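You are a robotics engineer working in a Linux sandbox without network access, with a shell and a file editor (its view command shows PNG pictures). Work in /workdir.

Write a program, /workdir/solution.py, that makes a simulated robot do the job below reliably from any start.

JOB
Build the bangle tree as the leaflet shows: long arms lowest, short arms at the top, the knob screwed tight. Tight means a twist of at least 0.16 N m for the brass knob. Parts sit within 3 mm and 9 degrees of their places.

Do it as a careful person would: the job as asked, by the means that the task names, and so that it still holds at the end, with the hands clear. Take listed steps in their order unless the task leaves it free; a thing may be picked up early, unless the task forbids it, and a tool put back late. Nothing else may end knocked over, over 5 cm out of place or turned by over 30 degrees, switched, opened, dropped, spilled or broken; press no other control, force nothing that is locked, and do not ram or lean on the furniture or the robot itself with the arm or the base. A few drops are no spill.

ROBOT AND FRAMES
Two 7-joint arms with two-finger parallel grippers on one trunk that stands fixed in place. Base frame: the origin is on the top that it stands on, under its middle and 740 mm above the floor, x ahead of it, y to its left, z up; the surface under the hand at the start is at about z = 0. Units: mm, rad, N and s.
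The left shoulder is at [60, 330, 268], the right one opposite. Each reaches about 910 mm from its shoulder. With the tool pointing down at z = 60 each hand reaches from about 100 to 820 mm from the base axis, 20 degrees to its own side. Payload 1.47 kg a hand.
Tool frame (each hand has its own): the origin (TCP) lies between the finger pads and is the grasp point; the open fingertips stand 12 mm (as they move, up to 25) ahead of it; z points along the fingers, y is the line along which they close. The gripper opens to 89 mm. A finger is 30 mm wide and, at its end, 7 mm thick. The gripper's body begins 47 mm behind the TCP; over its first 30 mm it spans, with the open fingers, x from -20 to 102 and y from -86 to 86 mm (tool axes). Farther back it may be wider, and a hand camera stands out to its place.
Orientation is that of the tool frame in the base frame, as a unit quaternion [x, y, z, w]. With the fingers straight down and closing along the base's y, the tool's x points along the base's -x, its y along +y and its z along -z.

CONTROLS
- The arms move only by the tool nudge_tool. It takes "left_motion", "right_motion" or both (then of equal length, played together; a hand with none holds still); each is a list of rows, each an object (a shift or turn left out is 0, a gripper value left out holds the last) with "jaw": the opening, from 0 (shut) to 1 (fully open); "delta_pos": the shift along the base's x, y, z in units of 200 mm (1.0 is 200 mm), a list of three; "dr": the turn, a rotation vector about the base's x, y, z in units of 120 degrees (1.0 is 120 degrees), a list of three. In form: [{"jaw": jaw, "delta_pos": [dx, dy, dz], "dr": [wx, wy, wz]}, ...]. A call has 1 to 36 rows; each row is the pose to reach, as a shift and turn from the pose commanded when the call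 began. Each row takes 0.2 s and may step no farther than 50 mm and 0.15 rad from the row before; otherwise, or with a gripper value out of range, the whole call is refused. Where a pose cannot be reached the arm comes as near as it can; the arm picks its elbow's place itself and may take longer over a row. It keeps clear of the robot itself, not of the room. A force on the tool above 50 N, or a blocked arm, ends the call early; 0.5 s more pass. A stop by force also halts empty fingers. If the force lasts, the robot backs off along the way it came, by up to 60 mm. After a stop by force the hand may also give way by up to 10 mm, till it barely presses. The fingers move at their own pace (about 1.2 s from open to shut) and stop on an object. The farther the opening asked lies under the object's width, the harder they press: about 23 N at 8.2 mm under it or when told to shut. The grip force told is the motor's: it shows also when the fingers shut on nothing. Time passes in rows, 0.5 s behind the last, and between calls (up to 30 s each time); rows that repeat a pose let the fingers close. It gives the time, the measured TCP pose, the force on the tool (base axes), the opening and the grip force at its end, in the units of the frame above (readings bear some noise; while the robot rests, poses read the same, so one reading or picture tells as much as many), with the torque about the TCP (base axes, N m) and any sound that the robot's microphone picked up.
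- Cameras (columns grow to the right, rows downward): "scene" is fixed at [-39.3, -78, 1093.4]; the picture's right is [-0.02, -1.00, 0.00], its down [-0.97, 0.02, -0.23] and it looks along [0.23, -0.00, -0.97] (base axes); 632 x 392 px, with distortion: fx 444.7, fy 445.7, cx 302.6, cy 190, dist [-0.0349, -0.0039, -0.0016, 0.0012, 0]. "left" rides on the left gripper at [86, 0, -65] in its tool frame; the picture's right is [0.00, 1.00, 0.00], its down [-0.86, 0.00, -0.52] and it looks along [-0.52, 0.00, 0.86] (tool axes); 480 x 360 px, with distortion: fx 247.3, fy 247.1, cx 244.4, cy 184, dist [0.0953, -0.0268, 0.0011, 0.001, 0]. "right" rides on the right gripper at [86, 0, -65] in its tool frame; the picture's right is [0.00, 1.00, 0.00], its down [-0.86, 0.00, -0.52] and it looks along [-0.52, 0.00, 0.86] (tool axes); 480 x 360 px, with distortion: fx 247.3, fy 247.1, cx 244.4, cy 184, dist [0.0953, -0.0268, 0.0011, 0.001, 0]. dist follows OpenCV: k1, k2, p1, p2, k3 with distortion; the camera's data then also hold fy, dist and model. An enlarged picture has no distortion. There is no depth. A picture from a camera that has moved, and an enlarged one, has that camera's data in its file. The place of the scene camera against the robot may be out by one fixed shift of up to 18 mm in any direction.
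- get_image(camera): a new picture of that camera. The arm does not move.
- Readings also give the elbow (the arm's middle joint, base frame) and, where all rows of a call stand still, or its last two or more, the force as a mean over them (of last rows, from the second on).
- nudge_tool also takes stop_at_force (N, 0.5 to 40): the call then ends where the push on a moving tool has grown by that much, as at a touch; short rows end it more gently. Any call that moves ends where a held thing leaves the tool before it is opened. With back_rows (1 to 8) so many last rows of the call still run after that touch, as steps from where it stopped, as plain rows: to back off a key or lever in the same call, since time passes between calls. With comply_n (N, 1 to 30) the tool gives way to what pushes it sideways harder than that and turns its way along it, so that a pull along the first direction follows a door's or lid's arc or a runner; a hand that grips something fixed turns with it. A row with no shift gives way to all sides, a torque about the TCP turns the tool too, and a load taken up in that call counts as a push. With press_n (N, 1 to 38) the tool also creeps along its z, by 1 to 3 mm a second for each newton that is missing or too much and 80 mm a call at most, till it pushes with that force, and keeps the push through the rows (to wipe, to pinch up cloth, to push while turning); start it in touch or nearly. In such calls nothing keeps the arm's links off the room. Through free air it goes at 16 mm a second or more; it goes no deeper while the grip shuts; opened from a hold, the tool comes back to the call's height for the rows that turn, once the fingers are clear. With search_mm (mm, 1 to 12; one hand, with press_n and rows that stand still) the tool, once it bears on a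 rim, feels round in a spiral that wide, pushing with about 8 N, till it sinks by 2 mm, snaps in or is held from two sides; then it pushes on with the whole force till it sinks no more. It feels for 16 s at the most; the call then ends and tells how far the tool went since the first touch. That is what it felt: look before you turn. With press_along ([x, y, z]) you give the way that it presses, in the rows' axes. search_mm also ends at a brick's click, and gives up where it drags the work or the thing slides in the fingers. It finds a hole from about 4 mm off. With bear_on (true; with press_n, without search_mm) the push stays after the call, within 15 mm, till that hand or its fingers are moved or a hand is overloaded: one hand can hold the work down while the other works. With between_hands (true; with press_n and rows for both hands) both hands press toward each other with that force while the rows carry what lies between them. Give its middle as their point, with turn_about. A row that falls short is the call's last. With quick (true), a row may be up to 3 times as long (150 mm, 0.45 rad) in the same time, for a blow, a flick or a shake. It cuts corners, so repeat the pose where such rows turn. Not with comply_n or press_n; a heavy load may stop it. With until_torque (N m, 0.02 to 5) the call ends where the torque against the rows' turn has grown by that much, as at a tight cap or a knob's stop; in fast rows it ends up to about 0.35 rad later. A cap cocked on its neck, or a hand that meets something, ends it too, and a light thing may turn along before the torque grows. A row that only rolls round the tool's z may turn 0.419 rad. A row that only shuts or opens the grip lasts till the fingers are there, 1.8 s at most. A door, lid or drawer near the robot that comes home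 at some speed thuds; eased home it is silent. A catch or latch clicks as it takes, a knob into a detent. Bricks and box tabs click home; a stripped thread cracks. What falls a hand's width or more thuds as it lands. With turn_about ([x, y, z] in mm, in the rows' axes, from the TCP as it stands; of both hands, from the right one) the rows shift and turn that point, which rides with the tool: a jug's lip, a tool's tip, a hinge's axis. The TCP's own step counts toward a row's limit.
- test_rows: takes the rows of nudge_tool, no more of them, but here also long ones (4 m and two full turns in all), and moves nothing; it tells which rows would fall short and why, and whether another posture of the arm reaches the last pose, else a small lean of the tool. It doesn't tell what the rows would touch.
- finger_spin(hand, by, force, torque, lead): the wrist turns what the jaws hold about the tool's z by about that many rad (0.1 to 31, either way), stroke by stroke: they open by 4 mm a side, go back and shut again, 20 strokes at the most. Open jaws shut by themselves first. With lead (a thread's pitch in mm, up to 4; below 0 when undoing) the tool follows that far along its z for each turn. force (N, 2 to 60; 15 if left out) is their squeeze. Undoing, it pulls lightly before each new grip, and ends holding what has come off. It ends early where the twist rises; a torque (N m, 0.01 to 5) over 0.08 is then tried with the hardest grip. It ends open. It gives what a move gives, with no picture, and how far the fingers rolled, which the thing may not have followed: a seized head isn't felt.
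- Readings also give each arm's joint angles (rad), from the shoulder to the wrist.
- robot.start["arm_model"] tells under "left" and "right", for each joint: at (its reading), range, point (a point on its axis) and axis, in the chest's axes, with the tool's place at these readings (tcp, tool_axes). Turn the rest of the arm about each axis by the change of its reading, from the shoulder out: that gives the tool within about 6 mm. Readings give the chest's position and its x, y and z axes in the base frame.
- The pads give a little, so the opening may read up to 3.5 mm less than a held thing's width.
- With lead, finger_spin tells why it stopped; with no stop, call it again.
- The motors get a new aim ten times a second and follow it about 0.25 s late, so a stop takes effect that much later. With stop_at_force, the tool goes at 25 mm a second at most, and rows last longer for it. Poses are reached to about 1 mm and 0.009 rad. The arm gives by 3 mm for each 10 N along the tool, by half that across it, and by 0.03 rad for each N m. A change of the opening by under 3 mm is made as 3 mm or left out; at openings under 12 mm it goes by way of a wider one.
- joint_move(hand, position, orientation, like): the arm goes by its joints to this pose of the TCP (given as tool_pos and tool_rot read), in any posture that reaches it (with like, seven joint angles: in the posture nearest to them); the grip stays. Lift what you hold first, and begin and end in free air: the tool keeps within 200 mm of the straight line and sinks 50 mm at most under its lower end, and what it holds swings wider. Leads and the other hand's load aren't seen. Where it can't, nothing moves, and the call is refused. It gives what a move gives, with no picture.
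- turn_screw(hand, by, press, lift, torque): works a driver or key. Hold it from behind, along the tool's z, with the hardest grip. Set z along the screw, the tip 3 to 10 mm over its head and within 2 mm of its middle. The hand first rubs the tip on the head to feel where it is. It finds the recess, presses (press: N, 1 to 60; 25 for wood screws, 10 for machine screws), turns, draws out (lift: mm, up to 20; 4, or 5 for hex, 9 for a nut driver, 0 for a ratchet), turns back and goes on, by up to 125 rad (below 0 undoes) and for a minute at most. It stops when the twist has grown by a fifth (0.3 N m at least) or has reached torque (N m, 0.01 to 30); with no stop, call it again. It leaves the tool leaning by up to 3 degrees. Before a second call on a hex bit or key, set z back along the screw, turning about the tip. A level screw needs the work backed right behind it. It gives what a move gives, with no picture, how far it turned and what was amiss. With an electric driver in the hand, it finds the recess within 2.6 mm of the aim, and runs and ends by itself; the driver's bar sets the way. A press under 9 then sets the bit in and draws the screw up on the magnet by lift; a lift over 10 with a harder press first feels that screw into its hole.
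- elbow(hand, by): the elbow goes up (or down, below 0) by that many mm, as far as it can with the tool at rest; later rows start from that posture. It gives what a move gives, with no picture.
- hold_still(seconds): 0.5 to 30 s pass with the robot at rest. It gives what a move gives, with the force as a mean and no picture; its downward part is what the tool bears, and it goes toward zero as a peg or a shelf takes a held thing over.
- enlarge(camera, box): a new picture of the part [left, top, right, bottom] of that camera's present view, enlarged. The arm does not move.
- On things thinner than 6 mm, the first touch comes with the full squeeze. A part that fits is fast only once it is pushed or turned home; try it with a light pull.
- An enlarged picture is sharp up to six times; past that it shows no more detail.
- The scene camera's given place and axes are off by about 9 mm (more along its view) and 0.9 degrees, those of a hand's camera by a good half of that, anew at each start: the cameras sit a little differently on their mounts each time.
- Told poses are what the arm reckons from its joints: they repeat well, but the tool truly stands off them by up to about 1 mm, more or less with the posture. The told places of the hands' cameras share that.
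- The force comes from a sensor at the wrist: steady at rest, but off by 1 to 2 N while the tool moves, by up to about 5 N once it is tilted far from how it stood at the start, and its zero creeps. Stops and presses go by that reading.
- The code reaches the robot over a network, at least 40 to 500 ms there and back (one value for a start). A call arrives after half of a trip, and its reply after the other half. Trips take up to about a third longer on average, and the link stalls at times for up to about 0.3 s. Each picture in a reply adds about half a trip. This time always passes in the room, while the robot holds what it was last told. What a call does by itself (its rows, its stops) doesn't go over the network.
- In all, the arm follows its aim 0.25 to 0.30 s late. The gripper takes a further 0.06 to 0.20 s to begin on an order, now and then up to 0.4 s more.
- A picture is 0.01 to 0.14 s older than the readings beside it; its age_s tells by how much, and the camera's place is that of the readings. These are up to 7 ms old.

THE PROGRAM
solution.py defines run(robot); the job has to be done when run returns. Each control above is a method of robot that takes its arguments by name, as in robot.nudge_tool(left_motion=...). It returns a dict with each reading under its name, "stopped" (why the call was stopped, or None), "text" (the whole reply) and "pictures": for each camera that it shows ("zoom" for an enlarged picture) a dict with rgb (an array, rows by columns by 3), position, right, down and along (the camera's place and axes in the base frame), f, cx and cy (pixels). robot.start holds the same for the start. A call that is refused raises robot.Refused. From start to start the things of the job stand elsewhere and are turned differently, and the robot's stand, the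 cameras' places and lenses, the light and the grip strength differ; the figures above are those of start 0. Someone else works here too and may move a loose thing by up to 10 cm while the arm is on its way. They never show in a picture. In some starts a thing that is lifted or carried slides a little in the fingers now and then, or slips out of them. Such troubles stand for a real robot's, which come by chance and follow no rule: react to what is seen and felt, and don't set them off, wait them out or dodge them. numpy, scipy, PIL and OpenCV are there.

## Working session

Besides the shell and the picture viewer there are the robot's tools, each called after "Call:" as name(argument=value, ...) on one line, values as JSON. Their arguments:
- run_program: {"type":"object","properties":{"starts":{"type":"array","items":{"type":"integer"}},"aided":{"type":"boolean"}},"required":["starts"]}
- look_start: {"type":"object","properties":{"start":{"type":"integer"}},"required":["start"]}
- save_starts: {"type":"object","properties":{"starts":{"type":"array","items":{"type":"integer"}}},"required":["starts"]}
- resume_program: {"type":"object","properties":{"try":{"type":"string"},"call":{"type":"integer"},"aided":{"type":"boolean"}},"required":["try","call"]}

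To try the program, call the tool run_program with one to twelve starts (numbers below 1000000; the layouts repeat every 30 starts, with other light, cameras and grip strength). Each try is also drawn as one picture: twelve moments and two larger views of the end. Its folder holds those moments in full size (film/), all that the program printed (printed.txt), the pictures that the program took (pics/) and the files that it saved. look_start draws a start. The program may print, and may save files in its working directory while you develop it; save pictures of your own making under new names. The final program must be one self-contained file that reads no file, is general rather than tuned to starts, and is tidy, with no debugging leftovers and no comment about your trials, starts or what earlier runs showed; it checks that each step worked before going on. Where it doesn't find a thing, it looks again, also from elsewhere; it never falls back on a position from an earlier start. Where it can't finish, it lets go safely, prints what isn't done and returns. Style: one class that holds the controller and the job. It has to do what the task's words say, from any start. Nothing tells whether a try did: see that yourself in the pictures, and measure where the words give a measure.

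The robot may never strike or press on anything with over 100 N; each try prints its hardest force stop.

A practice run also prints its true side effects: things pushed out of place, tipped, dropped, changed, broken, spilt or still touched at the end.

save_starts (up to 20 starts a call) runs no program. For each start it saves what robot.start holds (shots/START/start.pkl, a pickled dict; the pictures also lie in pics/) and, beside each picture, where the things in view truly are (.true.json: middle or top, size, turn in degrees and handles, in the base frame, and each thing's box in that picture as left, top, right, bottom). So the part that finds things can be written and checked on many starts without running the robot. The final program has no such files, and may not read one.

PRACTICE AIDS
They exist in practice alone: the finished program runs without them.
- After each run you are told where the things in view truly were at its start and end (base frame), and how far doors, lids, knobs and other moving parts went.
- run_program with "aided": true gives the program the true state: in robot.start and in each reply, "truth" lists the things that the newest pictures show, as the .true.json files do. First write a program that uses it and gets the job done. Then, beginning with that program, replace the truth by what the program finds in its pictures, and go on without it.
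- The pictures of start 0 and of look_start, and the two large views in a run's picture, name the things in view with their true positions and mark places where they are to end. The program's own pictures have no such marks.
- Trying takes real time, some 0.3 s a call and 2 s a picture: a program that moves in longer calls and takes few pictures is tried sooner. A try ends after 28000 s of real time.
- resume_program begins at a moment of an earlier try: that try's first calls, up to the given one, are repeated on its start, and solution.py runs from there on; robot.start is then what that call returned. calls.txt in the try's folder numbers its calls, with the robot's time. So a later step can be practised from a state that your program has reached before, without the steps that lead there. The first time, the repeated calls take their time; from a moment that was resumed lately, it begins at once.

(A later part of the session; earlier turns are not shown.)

```bash
cd /workdir; cat dev/src/c_fit.py dev/src/d_find.py
```

```text
# ------------------------------------------------------------------ measuring in pictures

def project(view, points):
    """Pixels of base-frame points, and their distance along the view."""
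    local = (points - view.frame[:3, 3]) @ view.frame[:3, :3]
    depth = np.maximum(local[..., 2], 1e-3)
    return local[..., :2] / depth[..., None] * view.f + view.centre, depth


def on_plane(view, pixels, height):
    """Where the rays through these pixels meet the level plane at that height."""
    flat = (np.asarray(pixels, float) - view.centre) / view.f
    rays = np.concatenate([flat, np.ones_like(flat[..., :1])], -1) @ view.frame[:3, :3].T
    eye = view.frame[:3, 3]
    return eye + rays * ((height - eye[2]) / np.minimum(rays[..., 2:], -1e-3))


def lookup(image, pixels):
    pixels = pixels.astype(np.float32)
    return cv2.remap(image, pixels[..., 0], pixels[..., 1], cv2.INTER_LINEAR, borderMode=cv2.BORDER_CONSTANT)


def edge_field(view, blur):
    """Per pixel the colour gradient in doubled-angle form, and its square; with the level of mere grain."""
    if blur not in view.fields:
        smooth = cv2.GaussianBlur(np.log(view.rgb.astype(np.float32) + 12), (0, 0), blur)
        gx, gy = (cv2.Sobel(smooth, -1, dx, 1 - dx, ksize=1) * blur / 2 for dx in (1, 0))
        xx, yy, xy = (gx * gx).sum(2), (gy * gy).sum(2), (gx * gy).sum(2)
        grain = min(5 * np.percentile(xx + yy, 40), 4e-4) + 4e-5
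        view.fields[blur] = np.dstack([xx - yy, 2 * xy, xx + yy]), grain
    return view.fields[blur]


def hidden(points, eye, bodies, margin):
    """Which points have one of the convex bodies, grown by margin, between them and the eye."""
    result = np.zeros(len(points), bool)
    for planes in bodies:
        outside = points @ planes[:, :3].T + planes[:, 3] - margin
        rate = (eye - points) @ planes[:, :3].T
        crossing = -outside / np.where(np.abs(rate) < 1e-9, 1e-9, rate)
        enter = np.where(rate < -1e-9, crossing, 0).max(1)
        leave = np.where(rate >= -1e-9, crossing, 1).min(1)
        result |= np.maximum(enter, 0) < np.minimum(leave, 1)
    return result


def visible_edges(view, model, frame, blockers=(), whole=False):
    """The model's edge points that the view shows (base frame), and their normals in the picture."""
    eye = carry(inv(frame), view.frame[:3, 3])
    points, tangents, aside = [model.points], [model.tangents], carry(inv(model.rest), eye)[:2]
    for (radius, low, high), side in product(model.tubes, (-1, 1)):
        if norm(aside) > radius + 1:
            heights = np.arange(low + model.spacing / 2, high, model.spacing)
            line = model.rest @ pose(yaw=heading(aside) + side * np.degrees(np.arccos(radius / norm(aside))))
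            points.append(carry(line, (radius, 0, 0) + heights[:, None] * UP))
            tangents.append(np.tile(line[:3, 2], (len(heights), 1)))
    points, tangents = np.vstack(points), np.vstack(tangents)
    grazing = eye - 0.1 * norm(eye) * UP
    keep = ~hidden(points, eye, model.bodies, -0.15) & ~hidden(points, grazing, model.bodies, -0.15)
    points, tangents = carry(frame, points[keep]), tangents[keep] @ frame[:3, :3].T
    pixels, depth = project(view, points)
    along = project(view, points + 0.1 * tangents)[0] - pixels
    length = norm(along, axis=1)
    keep = (length * depth > 0.035 * view.f) & (depth > 20)
    if not whole:
        keep &= ((pixels > 3) & (pixels < np.array(view.rgb.shape[1::-1]) - 4)).all(1)
        for bodies, place in [*view.blockers, *blockers]:
            back = inv(place)
            keep[keep] = ~hidden(carry(back, points[keep]), carry(back, view.frame[:3, 3]), bodies, 0.6)
    return points[keep], along[keep, ::-1] * (1, -1) / length[keep, None]


def doubled(normals):
    return np.c_[normals[:, 0] ** 2 - normals[:, 1] ** 2, 2 * normals[:, 0] * normals[:, 1]]


def search(view, model, frames, reach, blockers=()):
    """The best of these poses, each also shifted along the table by up to `reach`, and its score."""
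    pixel = max(project(view, frames[0][:3, 3])[1], 60) / view.f
    step = max(pixel, reach / 12)
    field, grain = edge_field(view, max(0.8, round(0.7 * step / pixel)))
    field = field[..., :2] / (field[..., 2:] + 2 * grain)
    ticks = np.arange(-int(reach / step), int(reach / step) + 1) * step
    shifts = np.array(list(product(ticks, ticks, [0.0])))
    best = (frames[0], -1.0)
    for frame in frames:
        points, normals = visible_edges(view, model, frame, blockers)
        if len(points) > 10:
            every = len(points) // 150 + 1
            seen = lookup(field, project(view, points[::every] + shifts[:, None])[0])
            scores = np.einsum("spc,pc->s", seen, doubled(normals[::every])) / (seen.shape[1] + 5)
            if scores.max() > best[1]:
                best = (shifted(frame, shifts[scores.argmax()]), scores.max())
    return best


def edge_offsets(view, points, normals, width):
    """For each point the offset in pixels to the likeliest edge along its normal, and a weight for it."""
    field, grain = edge_field(view, 0.8)
    ticks = np.arange(-np.ceil(2.5 * width) - 1, np.ceil(2.5 * width) + 1.5, 0.5)
    seen = lookup(field, project(view, points)[0][:, None] + ticks[:, None] * normals[:, None])
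    across = np.einsum("psc,pc->ps", seen[..., :2], doubled(normals))
    across = cv2.GaussianBlur(np.sqrt(np.maximum(across, 0)), (5, 1), 1.0)
    before, here, after = across[:, :-2], across[:, 1:-1], across[:, 2:]
    is_edge = (here > before) & (here >= after) & (here ** 2 > 0.5 * seen[:, 1:-1, 2])
    offsets = ticks[1:-1] + 0.25 * (after - before) / np.maximum(2 * here - before - after, 1e-9)
    weights = np.where(is_edge, here ** 2 / (here ** 2 + grain) * np.exp(-0.5 * (offsets / width) ** 2), 0)
    pick = np.arange(len(points)), (weights * here ** 0.3).argmax(1)
    return np.where(weights[pick] > 0, offsets[pick], 0), weights[pick]


def fit(views, model, frame, spread, blockers=(), width=1.5):
    """Lays the model's edges on those of the pictures, from up to about `width` mm off.

    `spread` gives the standard deviations (mm, rad; the model's axes) about the given pose. The result
    holds the pose, the number of edge points in sight and of those found, their ratio and the information matrix.
    """
    prior = frame
    stiffness = np.diag(1 / np.array(spread, float) ** 2)
    for width in np.geomspace(width, 0.1, 9):
        information, pull, found = np.zeros((6, 6)), np.zeros(6), []
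        for view in views:
            points, normals = visible_edges(view, model, frame, blockers)
            if len(points) < 6:
                continue
            pixels, depth = project(view, points)
            pixel = depth.mean() / view.f
            offsets, weights = edge_offsets(view, points, normals, max(width / pixel, 0.9))
            sight = np.c_[normals, -((pixels - view.centre) * normals).sum(1) / view.f] * (view.f / depth[:, None])
            sight = sight @ view.frame[:3, :3].T @ frame[:3, :3]
            slopes = np.c_[sight, np.cross(carry(inv(frame), points), sight)]
            scale = 0.15 / max(0.3, 0.07 / pixel, 0.3 * width / pixel) ** 2
            information += scale * (slopes.T * weights) @ slopes
            pull += scale * slopes.T @ (weights * offsets)
            found += list((weights > 0.2) & (np.abs(offsets) < max(1.0, 0.2 / pixel)))
        error = to_vector(inv(prior) @ frame)
        frame = frame @ from_vector(np.linalg.solve(information + stiffness, pull - stiffness @ error))
    return Record(frame=frame, sighted=len(found), count=sum(found), share=sum(found) / max(len(found), 1),
                  information=information)


def best_fit(views, model, guesses, spread, blockers=(), width=1.5):
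    return max((fit(views, model, guess, spread, blockers, width) for guess in guesses), key=lambda seen: seen.share)


# ------------------------------------------------------------------ finding things

def round_kind(model, colour, count, rings, period, width, floor):
    return Record(shape=model, colour=colour, count=count, rings=rings, period=period, width=width, floor=floor,
                  length=0, side=0, askew=False)


def arm_kind(length, colour):
    return altered(round_kind(arm_shape(length), colour, 4, None, 360, 8.0, 3.0), length=length)


# rings: the radii and the height of circles to look for; period: the turn after which it looks the same, 0 for any;
# width and floor: how wide it is for the fingers, and how far these stay above the table.
PARTS = {
    "foot": round_kind(foot_shape(), "white", 1, ((74.7,), 15.6), 0, 8.9, 150.0),
    "dish": round_kind(dish_shape(), "white", 1, ((56.0,), 13.0), 0, 32.0, 15.0),
    "spool": round_kind(spool_shape(), "white", 2, ((24.0, 7.0), 32.0), 0, 48.0, 2.5),
    "pale hub": round_kind(hub_shape(0), "wood", 2, ((29.0,), 11.0), 90, 58.0, 2.5),
    "dark hub": round_kind(hub_shape(45), "dark", 1, ((29.0,), 11.0), 90, 58.0, 2.5),
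    "knob": round_kind(knob_shape(), "brass", 1, ((23.0,), 3.9), 0, 29.5, 6.5),
    "long arm": arm_kind(103, "green"),
    "medium arm": arm_kind(84, "pink"),
    "short arm": arm_kind(65, "blue"),
}


def fallen_kinds():
    """The ways in which a dropped part may lie, each a kind of its own. Askew is any way that no model fits."""
    def fallen(kind, turn, middle, **changes):
        about = PARTS[kind]
        model = arm_shape(about.length, foot=0.3) if about.length else about.shape
        return altered(about, shape=lying(model, turn, middle), floor=2.0, **changes)

    yield "spool (on its side)", fallen("spool", pose(pitch=90), 16, rings=None, period=180)
    yield "knob (on its side)", fallen("knob", pose(pitch=115.3), 2, rings=None, period=360, width=46.0)
    yield "knob (upside down)", fallen("knob", pose(pitch=180), 2, rings=((23.0,), 25.0), width=46.0)
    for kind in ("pale hub", "dark hub"):
        yield f"{kind} (upside down)", fallen(kind, pose(pitch=180), 11)
    for kind in ("spool", "dark hub", "knob"):
        width = 2 * PARTS[kind].shape.corners[:, 0].max()
        yield f"{kind} (askew)", altered(PARTS[kind], width=width + 6, floor=2.0, askew=True)
    for kind in ("long arm", "medium arm", "short arm"):
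        length = PARTS[kind].length
        for word, side in (("left", -1), ("right", 1)):
            turn = pose(pitch=np.degrees(4 / (length - 7)), roll=90 * side)
            yield f"{kind} (on its {word} side)", fallen(kind, turn, 9, width=18.0, side=side)
        yield f"{kind} (upside down)", fallen(kind, pose(pitch=-np.degrees(10.6 / (length - 5)), roll=180), 9)
        lump = shape([], [box((-length / 2, length / 2), (-9, 9), (0, 22))])
        yield f"{kind} (askew)", altered(PARTS[kind], shape=lump, width=22.0, floor=2.0, askew=True)


KINDS = {**PARTS, **dict(fallen_kinds())}
ON_TABLE = (20, 20, 3, 0.01, 0.01, 0.3)


def upright(kind):
    return kind.split(" (")[0]


def tints(view):
    """Per pixel log(red / green), log(blue / green) and log(green), each less that of the table top."""
    if "tints" not in view.fields:
        logs = np.log(cv2.GaussianBlur(view.rgb.astype(np.float32), (0, 0), 0.8) + 4)
        result = np.dstack([logs[..., 0] - logs[..., 1], logs[..., 2] - logs[..., 1], logs[..., 1]])
        places = np.argwhere(np.ones(result.shape[:2], bool))[::7]
        pixels, wood = result[places[:, 0], places[:, 1]], np.array([0.22, -0.32, 0])
        near = np.where(on_plane(view, places[:, ::-1], 0)[:, 0] < 500, 1, 0.02)
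        for width in (0.09, 0.07, 0.05, 0.04, 0.04):
            weights = near * np.exp(-0.5 * (norm(pixels[:, :2] - wood[:2], axis=1) / width) ** 2) + 1e-12
            wood = weights @ pixels / weights.sum()
        view.fields["tints"] = result - wood.astype(np.float32)
    return view.fields["tints"]


def colour_mask(view, colour):
    red, blue, light = np.moveaxis(tints(view), 2, 0)
    return {"green": (red < -0.22) & (blue < -0.2 - 1.1 * red) & (blue > -0.15),
            "blue": (red < -0.28) & (blue > 0.4),
            "pink": (red > -0.06) & (red < 0.22) & (blue > 0.17) & (light > -0.55),
            "white": (red < -0.08) & (red > -0.4) & (blue > 0.15) & (light > -0.3),
            "brass": (blue < -0.15) & (red > -0.2),
            "dark": (blue > 0.05) & (red > -0.15) & (light < -0.2),
            "wood": np.hypot(red, blue) < 0.15}[colour]


def outline(view, kind, frame):
    """The pixels that a part covers."""
    mask = np.zeros(view.rgb.shape[:2], np.uint8)
    for corners in KINDS[kind].shape.pieces:
        pixels = project(view, carry(frame, corners))[0].clip(-2000, 2000)
        cv2.fillConvexPoly(mask, cv2.convexHull(np.round(pixels * 8).astype(np.int32)), 1, shift=3)
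    return mask > 0


def ring_guesses(view, radii, height):
    """Places where circles of these radii show at that height."""
    scale, eye = 1.5, view.frame[:3, 3]
    rows, columns = view.rgb.shape[:2]
    span = on_plane(view, list(product((0, columns), (0, rows))), height)[:, :2].clip(eye[:2] - 550, eye[:2] + 550)
    xs, ys = (np.arange(low, high, scale) for low, high in zip(span.min(0), span.max(0)))
    grid = np.dstack([*np.meshgrid(xs, ys), np.full((len(ys), len(xs)), height)])
    pixels = project(view, grid)[0].astype(np.float32)
    flat = cv2.remap(view.rgb, pixels, None, cv2.INTER_LINEAR, borderMode=cv2.BORDER_REPLICATE)
    field, grain = edge_field(Record(rgb=flat, fields={}), 1.0)
    field = field[..., :2] / (field[..., 2:] + 4 * grain)
    half = int(radii[0] / scale) + 3
    x, y = np.meshgrid(*[np.arange(-half, half + 1) * scale] * 2)
    kernel = sum(np.exp(-0.5 * ((np.hypot(x, y) - radius) / 1.2) ** 2) / radius for radius in radii)
    angle = 2 * np.arctan2(y, x)
    scores = sum(cv2.filter2D(field[..., i], -1, kernel * part / kernel.sum(), borderType=cv2.BORDER_CONSTANT)
                 for i, part in enumerate((np.cos(angle), np.sin(angle))))
    peaks = (scores == cv2.dilate(scores, np.ones((21, 21)))) & (scores > 0.25)
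    return [pose((*place[:2], 0)) for place in grid[peaks][np.argsort(-scores[peaks])[:8]]]


def blob_guesses(view, kind, without=False):
    """The middle and the long axis of each patch that has the colour and about the size of such a part."""
    about = PARTS[kind]
    footprint = np.ptp(about.shape.corners[:, :2], axis=0).prod()
    mask = (colour_mask(view, about.colour) > without).astype(np.uint8)
    labels = cv2.connectedComponents(mask)[1]
    guesses = []
    for label in np.flatnonzero(np.bincount(labels.ravel())[1:] > 25) + 1:
        points = on_plane(view, np.argwhere(labels == label)[:, ::-1], 12)
        if 0.3 < len(points) * (project(view, points.mean(0))[1] / view.f) ** 2 / footprint < 2.5:
            middle, sides, angle = cv2.minAreaRect(points[:, :2].astype(np.float32))
            guesses.append(pose((*middle, 0), angle + 90 * (sides[1] > sides[0])))
    return guesses


def looks_right(view, kind, frame):
    """Whether the picture has the part's colour there and wood around it; a spool's bore is dark, a hub's back is plain."""
    def light(radius, height):
        return lookup(tints(view)[..., 2], project(view, carry(frame, ring(radius, height, 48)))[0][None])

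    inside = outline(view, kind, frame)
    if inside.sum() < 40 or colour_mask(view, KINDS[kind].colour)[inside].mean() < 0.3:
        return False
    around = (cv2.dilate(inside.astype(np.uint8), np.ones((15, 15))) > 0) & ~inside
    if (colour_mask(view, "wood") & (tints(view)[..., 2] > -0.7))[around].mean() < 0.4:
        return False
    if "hub (" in kind:
        return np.ptp(np.percentile(light(15, 22), (15, 85))) < 0.25
    return kind != "spool" or np.median(light(3, 32)) < np.median(light(16, 32)) - 0.15


def end_votes(view, kind, frame, slack, blockers):
    """For each end of an arm: 2 if it shows within `slack` mm of its place, -1 if it doesn't, 0 if that is hidden."""
    model, hues, votes = KINDS[kind].shape, tints(view)[..., :2], np.zeros(2)
    body = hues[outline(view, kind, frame) & (view.rgb.max(2) > 50)]
    for end, sign in enumerate((-1, 1)):
        chosen = (np.abs(model.tangents[:, 1]) > 0.9) & (sign * model.points[:, 0] > KINDS[kind].length / 2 - 4)
        edge = altered(model, points=model.points[chosen], tangents=model.tangents[chosen])
        points, normals = visible_edges(view, edge, frame, blockers)
        if len(points) > 1 and len(body):
            pixels, depth = project(view, points)
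            reach = slack * view.f / depth.mean()
            offsets, weights = edge_offsets(view, points, normals, reach)
            inward = project(view, carry(frame, 9 * UP))[0] - pixels.mean(0)
            inside = lookup(hues, (pixels + 1.3 * reach * inward / norm(inward))[None])[0]
            sharp = np.mean((weights > 0.2) & (np.abs(offsets) < reach)) >= 0.5
            votes[end] = 2 if sharp and np.median(norm(inside - np.median(body, 0), axis=1)) < 0.3 else -1
    return votes


def recognise(view, kind, guesses, reach):
    """The fit of a part that stands on the table near one of these poses, or None if it isn't plainly there."""
    model = KINDS[kind].shape
    frame, score = search(view, model, guesses, reach)
    if score < 0.45:
        return None
    result = fit([view], model, frame, ON_TABLE, width=2.5)
    share = result.count / max(len(visible_edges(view, model, result.frame, whole=True)[0]), 1)
    result.merit = score * share
    return result if share > 0.45 and looks_right(view, kind, result.frame) else None


def spot(view, kinds):
    """The parts of these kinds that a picture shows standing on the table."""
    found = []
    for kind in kinds:
        about = KINDS[kind]
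        turns = [flip + turn for flip in (0, 180) for turn in range(-12, 13, 3)]
        turns = turns if about.length else range(0, about.period or 1, 9)
        reach = 12 if about.period else 3
        for guess in ring_guesses(view, *about.rings) if about.rings else blob_guesses(view, kind):
            inside = outline(view, kind, guess)
            if inside.sum() >= 40 and colour_mask(view, about.colour)[inside].mean() > 0.15:
                seen = recognise(view, kind, [guess @ pose(yaw=turn) for turn in turns], reach)
                found += [Record(kind=kind, frame=levelled(seen.frame), merit=seen.merit)] if seen else []
    return found


def overlap(view, kind, frame):
    """How well a part's outline agrees with the patch of its colour, from 0 to 1."""
    inside = outline(view, kind, frame)
    distances = cv2.distanceTransform((~inside).astype(np.uint8), cv2.DIST_L2, 3)
    patch = colour_mask(view, KINDS[kind].colour) & (distances < 14 * view.f / project(view, frame[:3, 3])[1])
    return (inside & patch).sum() / max((inside | patch).sum(), 1)


def identify(view, kind, guess):
    """How a part lies that a close picture shows at about that pose, or None if there is no such part."""
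    options = []
    for lie, about in KINDS.items():
        if upright(lie) == kind and not about.askew:
            turns = [flip + turn for flip in (0, 180) for turn in range(-21, 22, 3)]
            turns = turns if about.length else range(0, about.period or 1, 6)
            frame, _ = search(view, about.shape, [guess @ pose(yaw=turn) for turn in turns], 24)
            seen = recognise(view, lie, [frame @ pose(yaw=turn) for turn in (-2, 0, 2)], 3)
            if seen:
                merit = seen.share * overlap(view, lie, seen.frame)
                options.append(Record(kind=lie, frame=levelled(seen.frame), merit=merit))
    if not options and f"{kind} (askew)" in KINDS:
        patches = [patch for patch in blob_guesses(view, kind) if gap(patch, guess)[0] < 25]
        options = [Record(kind=f"{kind} (askew)", frame=guess, merit=0) for _ in patches]
    return max(options, key=lambda seen: seen.merit, default=None)


def levelled(frame):
    return pose((*frame[:2, 3], 0), heading(frame[:, 0]))


def merge(sightings):
    """One part for each cluster of sightings; of each kind the most convincing ones, as many as there are."""
    parts = []
    for seen in sorted(sightings, key=lambda seen: -seen.merit):
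        same = [part for part in parts if norm(part.frame[:2, 3] - seen.frame[:2, 3]) < 25]
        if not same:
            parts.append(Record(**vars(seen)))
        elif same[0].kind == seen.kind:
            same[0].merit += 0.3 * seen.merit
    parts.sort(key=lambda part: -part.merit)
    return [part for kind in KINDS for part in [part for part in parts if part.kind == kind][:KINDS[kind].count]]


def adjoint(frame):
    """Turns a small motion in the axes of `frame` into the same motion in the axes that it is given in."""
    turn = frame[:3, :3]
    return np.block([[turn, np.cross(frame[:3, 3], turn.T).T], [np.zeros((3, 3)), turn]])


def calibrate(views, parts):
    """For each hand the correction of its camera's told pose that makes the views agree on the parts."""
    hands = sorted({view.hand for view in views})
    spreads = np.r_[[8, 8, 8, 0.015, 0.015, 0.015] * len(hands), [0.3, 0.3, 0.3, 6e-4, 6e-4, 6e-4] * len(views),
                    [30, 30, 0.2, 0.002, 0.002, 0.5] * len(parts)]
    slot = np.eye(len(spreads)).reshape(-1, 6, len(spreads))
    slopes, errors = [], []
    for (i, view), (j, part) in product(enumerate(views, len(hands)), enumerate(parts, len(hands) + len(views))):
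        seen = recognise(view, part.kind, [part.frame], 14)
        if seen:
            root = np.linalg.cholesky(seen.information + 1e-9 * np.eye(6)).T
            slopes.append(root @ (slot[j] - adjoint(inv(seen.frame) @ view.frame) @ (slot[hands.index(view.hand)] + slot[i])))
            errors.append(root @ to_vector(inv(part.frame) @ seen.frame))
    slopes, errors = np.reshape(slopes, (-1, 6, len(spreads))), np.reshape(errors, (-1, 6))
    weights = np.ones(len(errors))
    for _ in range(8):
        weighted = slopes * weights[:, None, None]
        change = np.linalg.solve(np.tensordot(weighted, slopes, ((0, 1), (0, 1))) + np.diag(spreads ** -2.0),
                                 np.tensordot(errors, weighted))
        weights = 1 / (1 + ((slopes @ change - errors) ** 2).sum(1) / 6)
    return dict(zip(hands, map(from_vector, change.reshape(-1, 6))))
```

```bash
cd /workdir; cat dev/src/e_paths.py dev/src/f_room.py
```

```text
# ------------------------------------------------------------------ paths

BASES = {"left": np.array([60.0, 330.0]), "right": np.array([60.0, -330.0])}
SHOULDER_HEIGHT, ELBOW_HEIGHT, WRIST = 268.0, 550.0, (0.0, 0.0, -247.0)
CAMERA = pose((86.3, 0, -65.2)) @ pose(pitch=-31.1) @ pose(yaw=90)


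def base_distance(places):
    """How far places on the table are from the nearer arm's base."""
    return np.min([norm(places - base, axis=-1) for base in BASES.values()], 0)


def tool_pose(place, yaw, lean=0.0):
    """Fingers down, the camera toward `yaw`, the gripper's body leaning toward the camera's side."""
    return pose(place, yaw, lean, 180)


def tool_yaw(tool):
    return heading(tool[:3, 1]) + 90


def between(a, b, share):
    turn = Rotation.from_matrix(b[:3, :3] @ a[:3, :3].T).as_rotvec()
    result = from_vector(np.r_[0, 0, 0, turn * share]) @ a
    result[:3, 3] = a[:3, 3] + (b[:3, 3] - a[:3, 3]) * share
    return result


def gap(a, b):
    """The distance and the angle between two poses."""
    step = to_vector(inv(a) @ b)
    return norm(step[:3]), norm(step[3:])


def polar(base, tool):
    """Radius, bearing, height and the camera's direction against that bearing, about an arm's base."""
    offset = tool[:2, 3] - base
    return np.array([norm(offset), heading(offset), tool[2, 3], wrap(tool_yaw(tool) - heading(offset))])


def swing(base, a, b):
    """Poses from a to b that go round the arm's base and never turn the camera through the wrist's stop."""
    first, last = polar(base, a), polar(base, b)
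    slants = [pose(yaw=-tool_yaw(tool)) @ shifted(tool, -tool[:3, 3]) for tool in (a, b)]
    count = int(max(abs(last - first) / (14, 800 / max(first[0], last[0]), np.inf, 7))) + 2
    poses = []
    for share in np.arange(1, count + 1) / count:
        radius, bearing, height, twist = first + (last - first) * share
        place = carry(pose((*base, height), bearing), (radius, 0, 0))
        poses.append(pose(place, bearing + twist) @ between(*slants, share))
    return poses


def strain(hand, tool):
    """A rough measure of how awkward a pose is for an arm; 100 and more is out of the question."""
    wrist = carry(tool, WRIST) - (*BASES[hand], SHOULDER_HEIGHT)
    radius, bearing, _, twist = polar(BASES[hand], tool)
    twist = max(abs(twist), abs(wrap(tool_yaw(tool) - heading(wrist))))
    other = min(norm(carry(tool, point)[:2] - BASES[hand] * (1, -1)) for point in (WRIST, (0, 0, 0)))
    limits = ((norm(wrist[:2]), 320, 175), (radius, 240, 70), (norm(wrist), 560, 715), (twist, 40, 181),
              (abs(bearing), 75, 135), (other, 340, 200))
    shares = [max(0.0, (value - easy) / (limit - easy)) for value, easy, limit in limits]
    return sum(3 * share ** 2 + 100 * (share > 1) for share in shares)


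def paced(poses, stride):
    """Poses for one row each along a path, easing in and out."""
    lengths = [max(far / stride, angle / 0.13, 1e-6) for far, angle in map(gap, poses[:-1], poses[1:])]
    marks = np.r_[0, np.cumsum(lengths)]
    count = int(np.ceil(marks[-1])) + (2 if marks[-1] > 0.3 else 0)
    speeds = np.minimum(np.minimum(np.arange(count), np.arange(count)[::-1]) + 1, 3)
    places = np.interp(np.cumsum(speeds) / speeds.sum() * marks[-1], marks, np.arange(len(poses)))
    legs = np.minimum(places.astype(int), len(poses) - 2)
    return [between(poses[leg], poses[leg + 1], place - leg) for leg, place in zip(legs, places)]


def as_rows(start, poses):
    return [{"delta_pos": ((goal[:3, 3] - start[:3, 3]) / 200).tolist(),
             "dr": (Rotation.from_matrix(goal[:3, :3] @ start[:3, :3].T).as_rotvec() / np.radians(120)).tolist()}
            for goal in poses]


# ------------------------------------------------------------------ what stands in the way

CELL, ORIGIN, GRID = 2.0, np.array([-240.0, -1260.0]), (570, 1050)
MARGINS = (2, 4, 8, 14)


def cells(points):
    index = np.round((points[..., :2] - ORIGIN) / CELL).astype(int).clip(0, np.array(GRID) - 1)
    return index[..., 0], index[..., 1]


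def disc(radius):
    x, y = np.mgrid[-radius:radius + 1, -radius:radius + 1]
    return (np.hypot(x, y) <= radius + 0.3).astype(np.uint8)


def stamp(bodies):
    """A map of heights under convex bodies given by their corners."""
    heights = np.zeros(GRID, np.float32)
    for corners in sorted(bodies, key=lambda corners: corners[:, 2].max()):
        pixels = np.round((corners[:, 1::-1] - ORIGIN[::-1]) / CELL * 8).astype(np.int32)
        cv2.fillConvexPoly(heights, cv2.convexHull(pixels), float(corners[:, 2].max()), shift=3)
    return heights


def large_patches(mask, area):
    _, labels, sizes, _ = cv2.connectedComponentsWithStats(mask.astype(np.uint8), connectivity=4)
    return np.isin(labels, 1 + np.flatnonzero(sizes[1:, cv2.CC_STAT_AREA] > area))


def bare_table(view, parts):
    """The pixels that show the table top, or parts of the job on it."""
    wood = colour_mask(view, "wood") & (edge_field(view, 0.8)[0][..., 2] < 0.005)
    known = cv2.dilate(np.any([outline(view, part.kind, part.frame) for part in parts], 0).astype(np.uint8), disc(6))
    return large_patches(cv2.morphologyEx(wood | known, cv2.MORPH_OPEN, disc(2)), 2500)


def map_room(views, parts):
    """Heights of what is no part of the job, and where the table is bare.

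    Boards lean back; the rest stands upright, and is boxed in by groups since some of it has the table's colour.
    """
    grid = np.dstack([*np.indices(GRID) * CELL + ORIGIN[:, None, None], np.zeros(GRID)])
    bare, seen = np.zeros(GRID, bool), np.zeros(GRID, bool)
    for view in views:
        pixels = project(view, grid)[0]
        bare |= lookup(bare_table(view, parts).astype(np.float32), pixels) > 0.9
        seen |= lookup(np.ones(view.rgb.shape[:2], np.float32), pixels) > 0.9
    top = np.argwhere(large_patches(bare, 15000))
    table = cv2.fillConvexPoly(np.zeros(GRID, np.uint8), cv2.convexHull(top[:, ::-1].astype(np.int32)), 1)
    table = cv2.erode(table, disc(6)) > 0
    ahead = np.maximum.accumulate(table, 0) & (grid[..., 0] > 470)
    covered = (seen & ~bare & (table | ahead) & (grid[..., 0] > 160)).astype(np.uint8)
    covered = cv2.morphologyEx(covered, cv2.MORPH_OPEN, disc(6))
    boards = cv2.dilate(cv2.morphologyEx(covered, cv2.MORPH_OPEN, disc(30)), disc(14)) * covered * ahead
    rise = 2.0 * CELL * np.cumsum(np.maximum.accumulate(boards, 0), 0)
    groups = cv2.connectedComponents(cv2.dilate(covered * (rise == 0), disc(14)))[1] * covered * (rise == 0)
    for group in np.unique(groups)[1:]:
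        rows, columns = np.nonzero(groups == group)
        covered[rows.min():rows.max() + 1, columns.min():columns.max() + 1] = 1
    heights = np.where(rise > 0, np.minimum(rise + 10, 300), 100 * covered)
    return heights.astype(np.float32), table & bare


def tip_lead(opening):
    """How far the fingertips stand ahead of the grasp point."""
    return np.interp(opening, (0, 8, 27, 58, 89), (24.0, 24.2, 23.8, 20.5, 11.6))


def finger_bodies(opening):
    """The two fingers as convex bodies in the tool frame: pad, backing and linkage."""
    inner, tip = opening / 2, tip_lead(opening)
    knee_y, knee_z = (np.interp(opening, (8, 27, 58, 89), values) for values in ((56, 64, 76, 87), (-38, -43, -54, -69)))
    finger = [box((-15.5, 15.5), (inner, inner + 7), (tip - 41, tip)),
              box((-8, 8), (inner + 7, inner + 13.5), (tip - 45, tip - 10)),
              box((-16, 16), (inner + 1, inner + 18), (tip - 37, -47)),
              np.r_[box((-8, 8), (inner + 12,), (tip - 36,)), box((-8, 8), (40, knee_y), (knee_z + 3, knee_z - 15))]]
    return finger + [corners * (1, -1, 1) for corners in finger]


HAND_BODIES = [
    np.r_[box((-26, 26), (-50, 50), (-47,)), box((-37, 37), (-53, 53), (-150,))],
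    box((-58, -30), (-25, 25), (-120, -82)),
    np.r_[box((35,), (-6, 6), (-128, -119)), box((82,), (-6, 6), (-97, -86))],
    np.array([(x, y, z) for y in (-14, 14) for x, z in ((75, -77), (98, -65), (110, -86), (92, -98))], float),
    drum(48, -290, -150),
]
HALF_BALL = np.vstack([ring(56 * np.sin(angle), -56 * np.cos(angle), int(36 * np.sin(angle)) + 1) for angle in np.arange(9) / 5.1])


def skin(bodies, spacing):
    """Points all over the surface of convex bodies."""
    points = []
    for corners in bodies:
        for a, b, c in corners[ConvexHull(corners).simplices]:
            count = int(max(norm(a - b), norm(b - c), norm(c - a)) / spacing) + 2
            u, v = np.tril_indices(count + 1)
            points.append(a + np.outer(u, b - a) / count + np.outer(v, c - b) / count)
    points = np.vstack(points)
    return points[np.unique(np.round(points / spacing * 1.3), axis=0, return_index=True)[1]]


@lru_cache(None)
def tool_skin(opening):
    return np.r_[skin(finger_bodies(opening), 4), skin(HAND_BODIES, 7)]


def forearm_skin(hand, tool):
    """Points on the underside of the forearm's end, which stands off the tool's axis on the side of the elbow."""
    wrist = carry(tool, WRIST)
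    back = np.r_[BASES[hand], ELBOW_HEIGHT] - wrist
    turn = heading(back @ tool[:3, :3])
    centres = [carry(tool @ pose(WRIST, turn + more), (76, 0, 0)) for more in (0, -30, 30)]
    centres += [centres[0] + length * back / norm(back) for length in (70, 140)]
    if tool[2, 2] > -0.82:
        centres.append(carry(tool @ pose(WRIST, heading(-tool[2, :3])), (76, 0, 0)))
    return np.vstack([HALF_BALL + centre for centre in centres])


@lru_cache(None)
def part_skin(kind):
    return skin(KINDS[kind].shape.pieces, 5)


def grown(heights):
    """The map of heights grown by each of the margins."""
    maps = [cv2.dilate(heights, disc(round(margin / CELL))) for margin in MARGINS]
    return [np.where(heights > 0, heights + margin, 0) for heights, margin in zip(maps, MARGINS)]


def clearance(maps, points):
    """The widest of the margins that the points keep from everything, or 0."""
    index, kept = cells(points), 0
    for margin, heights in zip(MARGINS, maps):
        if (points[:, 2] < heights[index]).any():
            break
        kept = margin
    return kept


def arch(path, skin_at, heights):
    """The path raised, in one rise and one fall, so that the points that move with the tool pass over the heights."""
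    needed = []
    for tool in path:
        placed = skin_at(tool)
        needed.append(tool[2, 3] + max(0, (np.maximum(heights[cells(placed)], MARGINS[-1]) - placed[:, 2]).max()))
    needed = np.array(needed)
    needed = np.maximum(needed, np.maximum(np.r_[needed[1:], 0], np.r_[0, needed[:-1]]))
    levels = np.minimum(np.maximum.accumulate(needed), np.maximum.accumulate(needed[::-1])[::-1])
    return [shifted(tool, (level - tool[2, 3]) * UP) for tool, level in zip(path, levels)]
```

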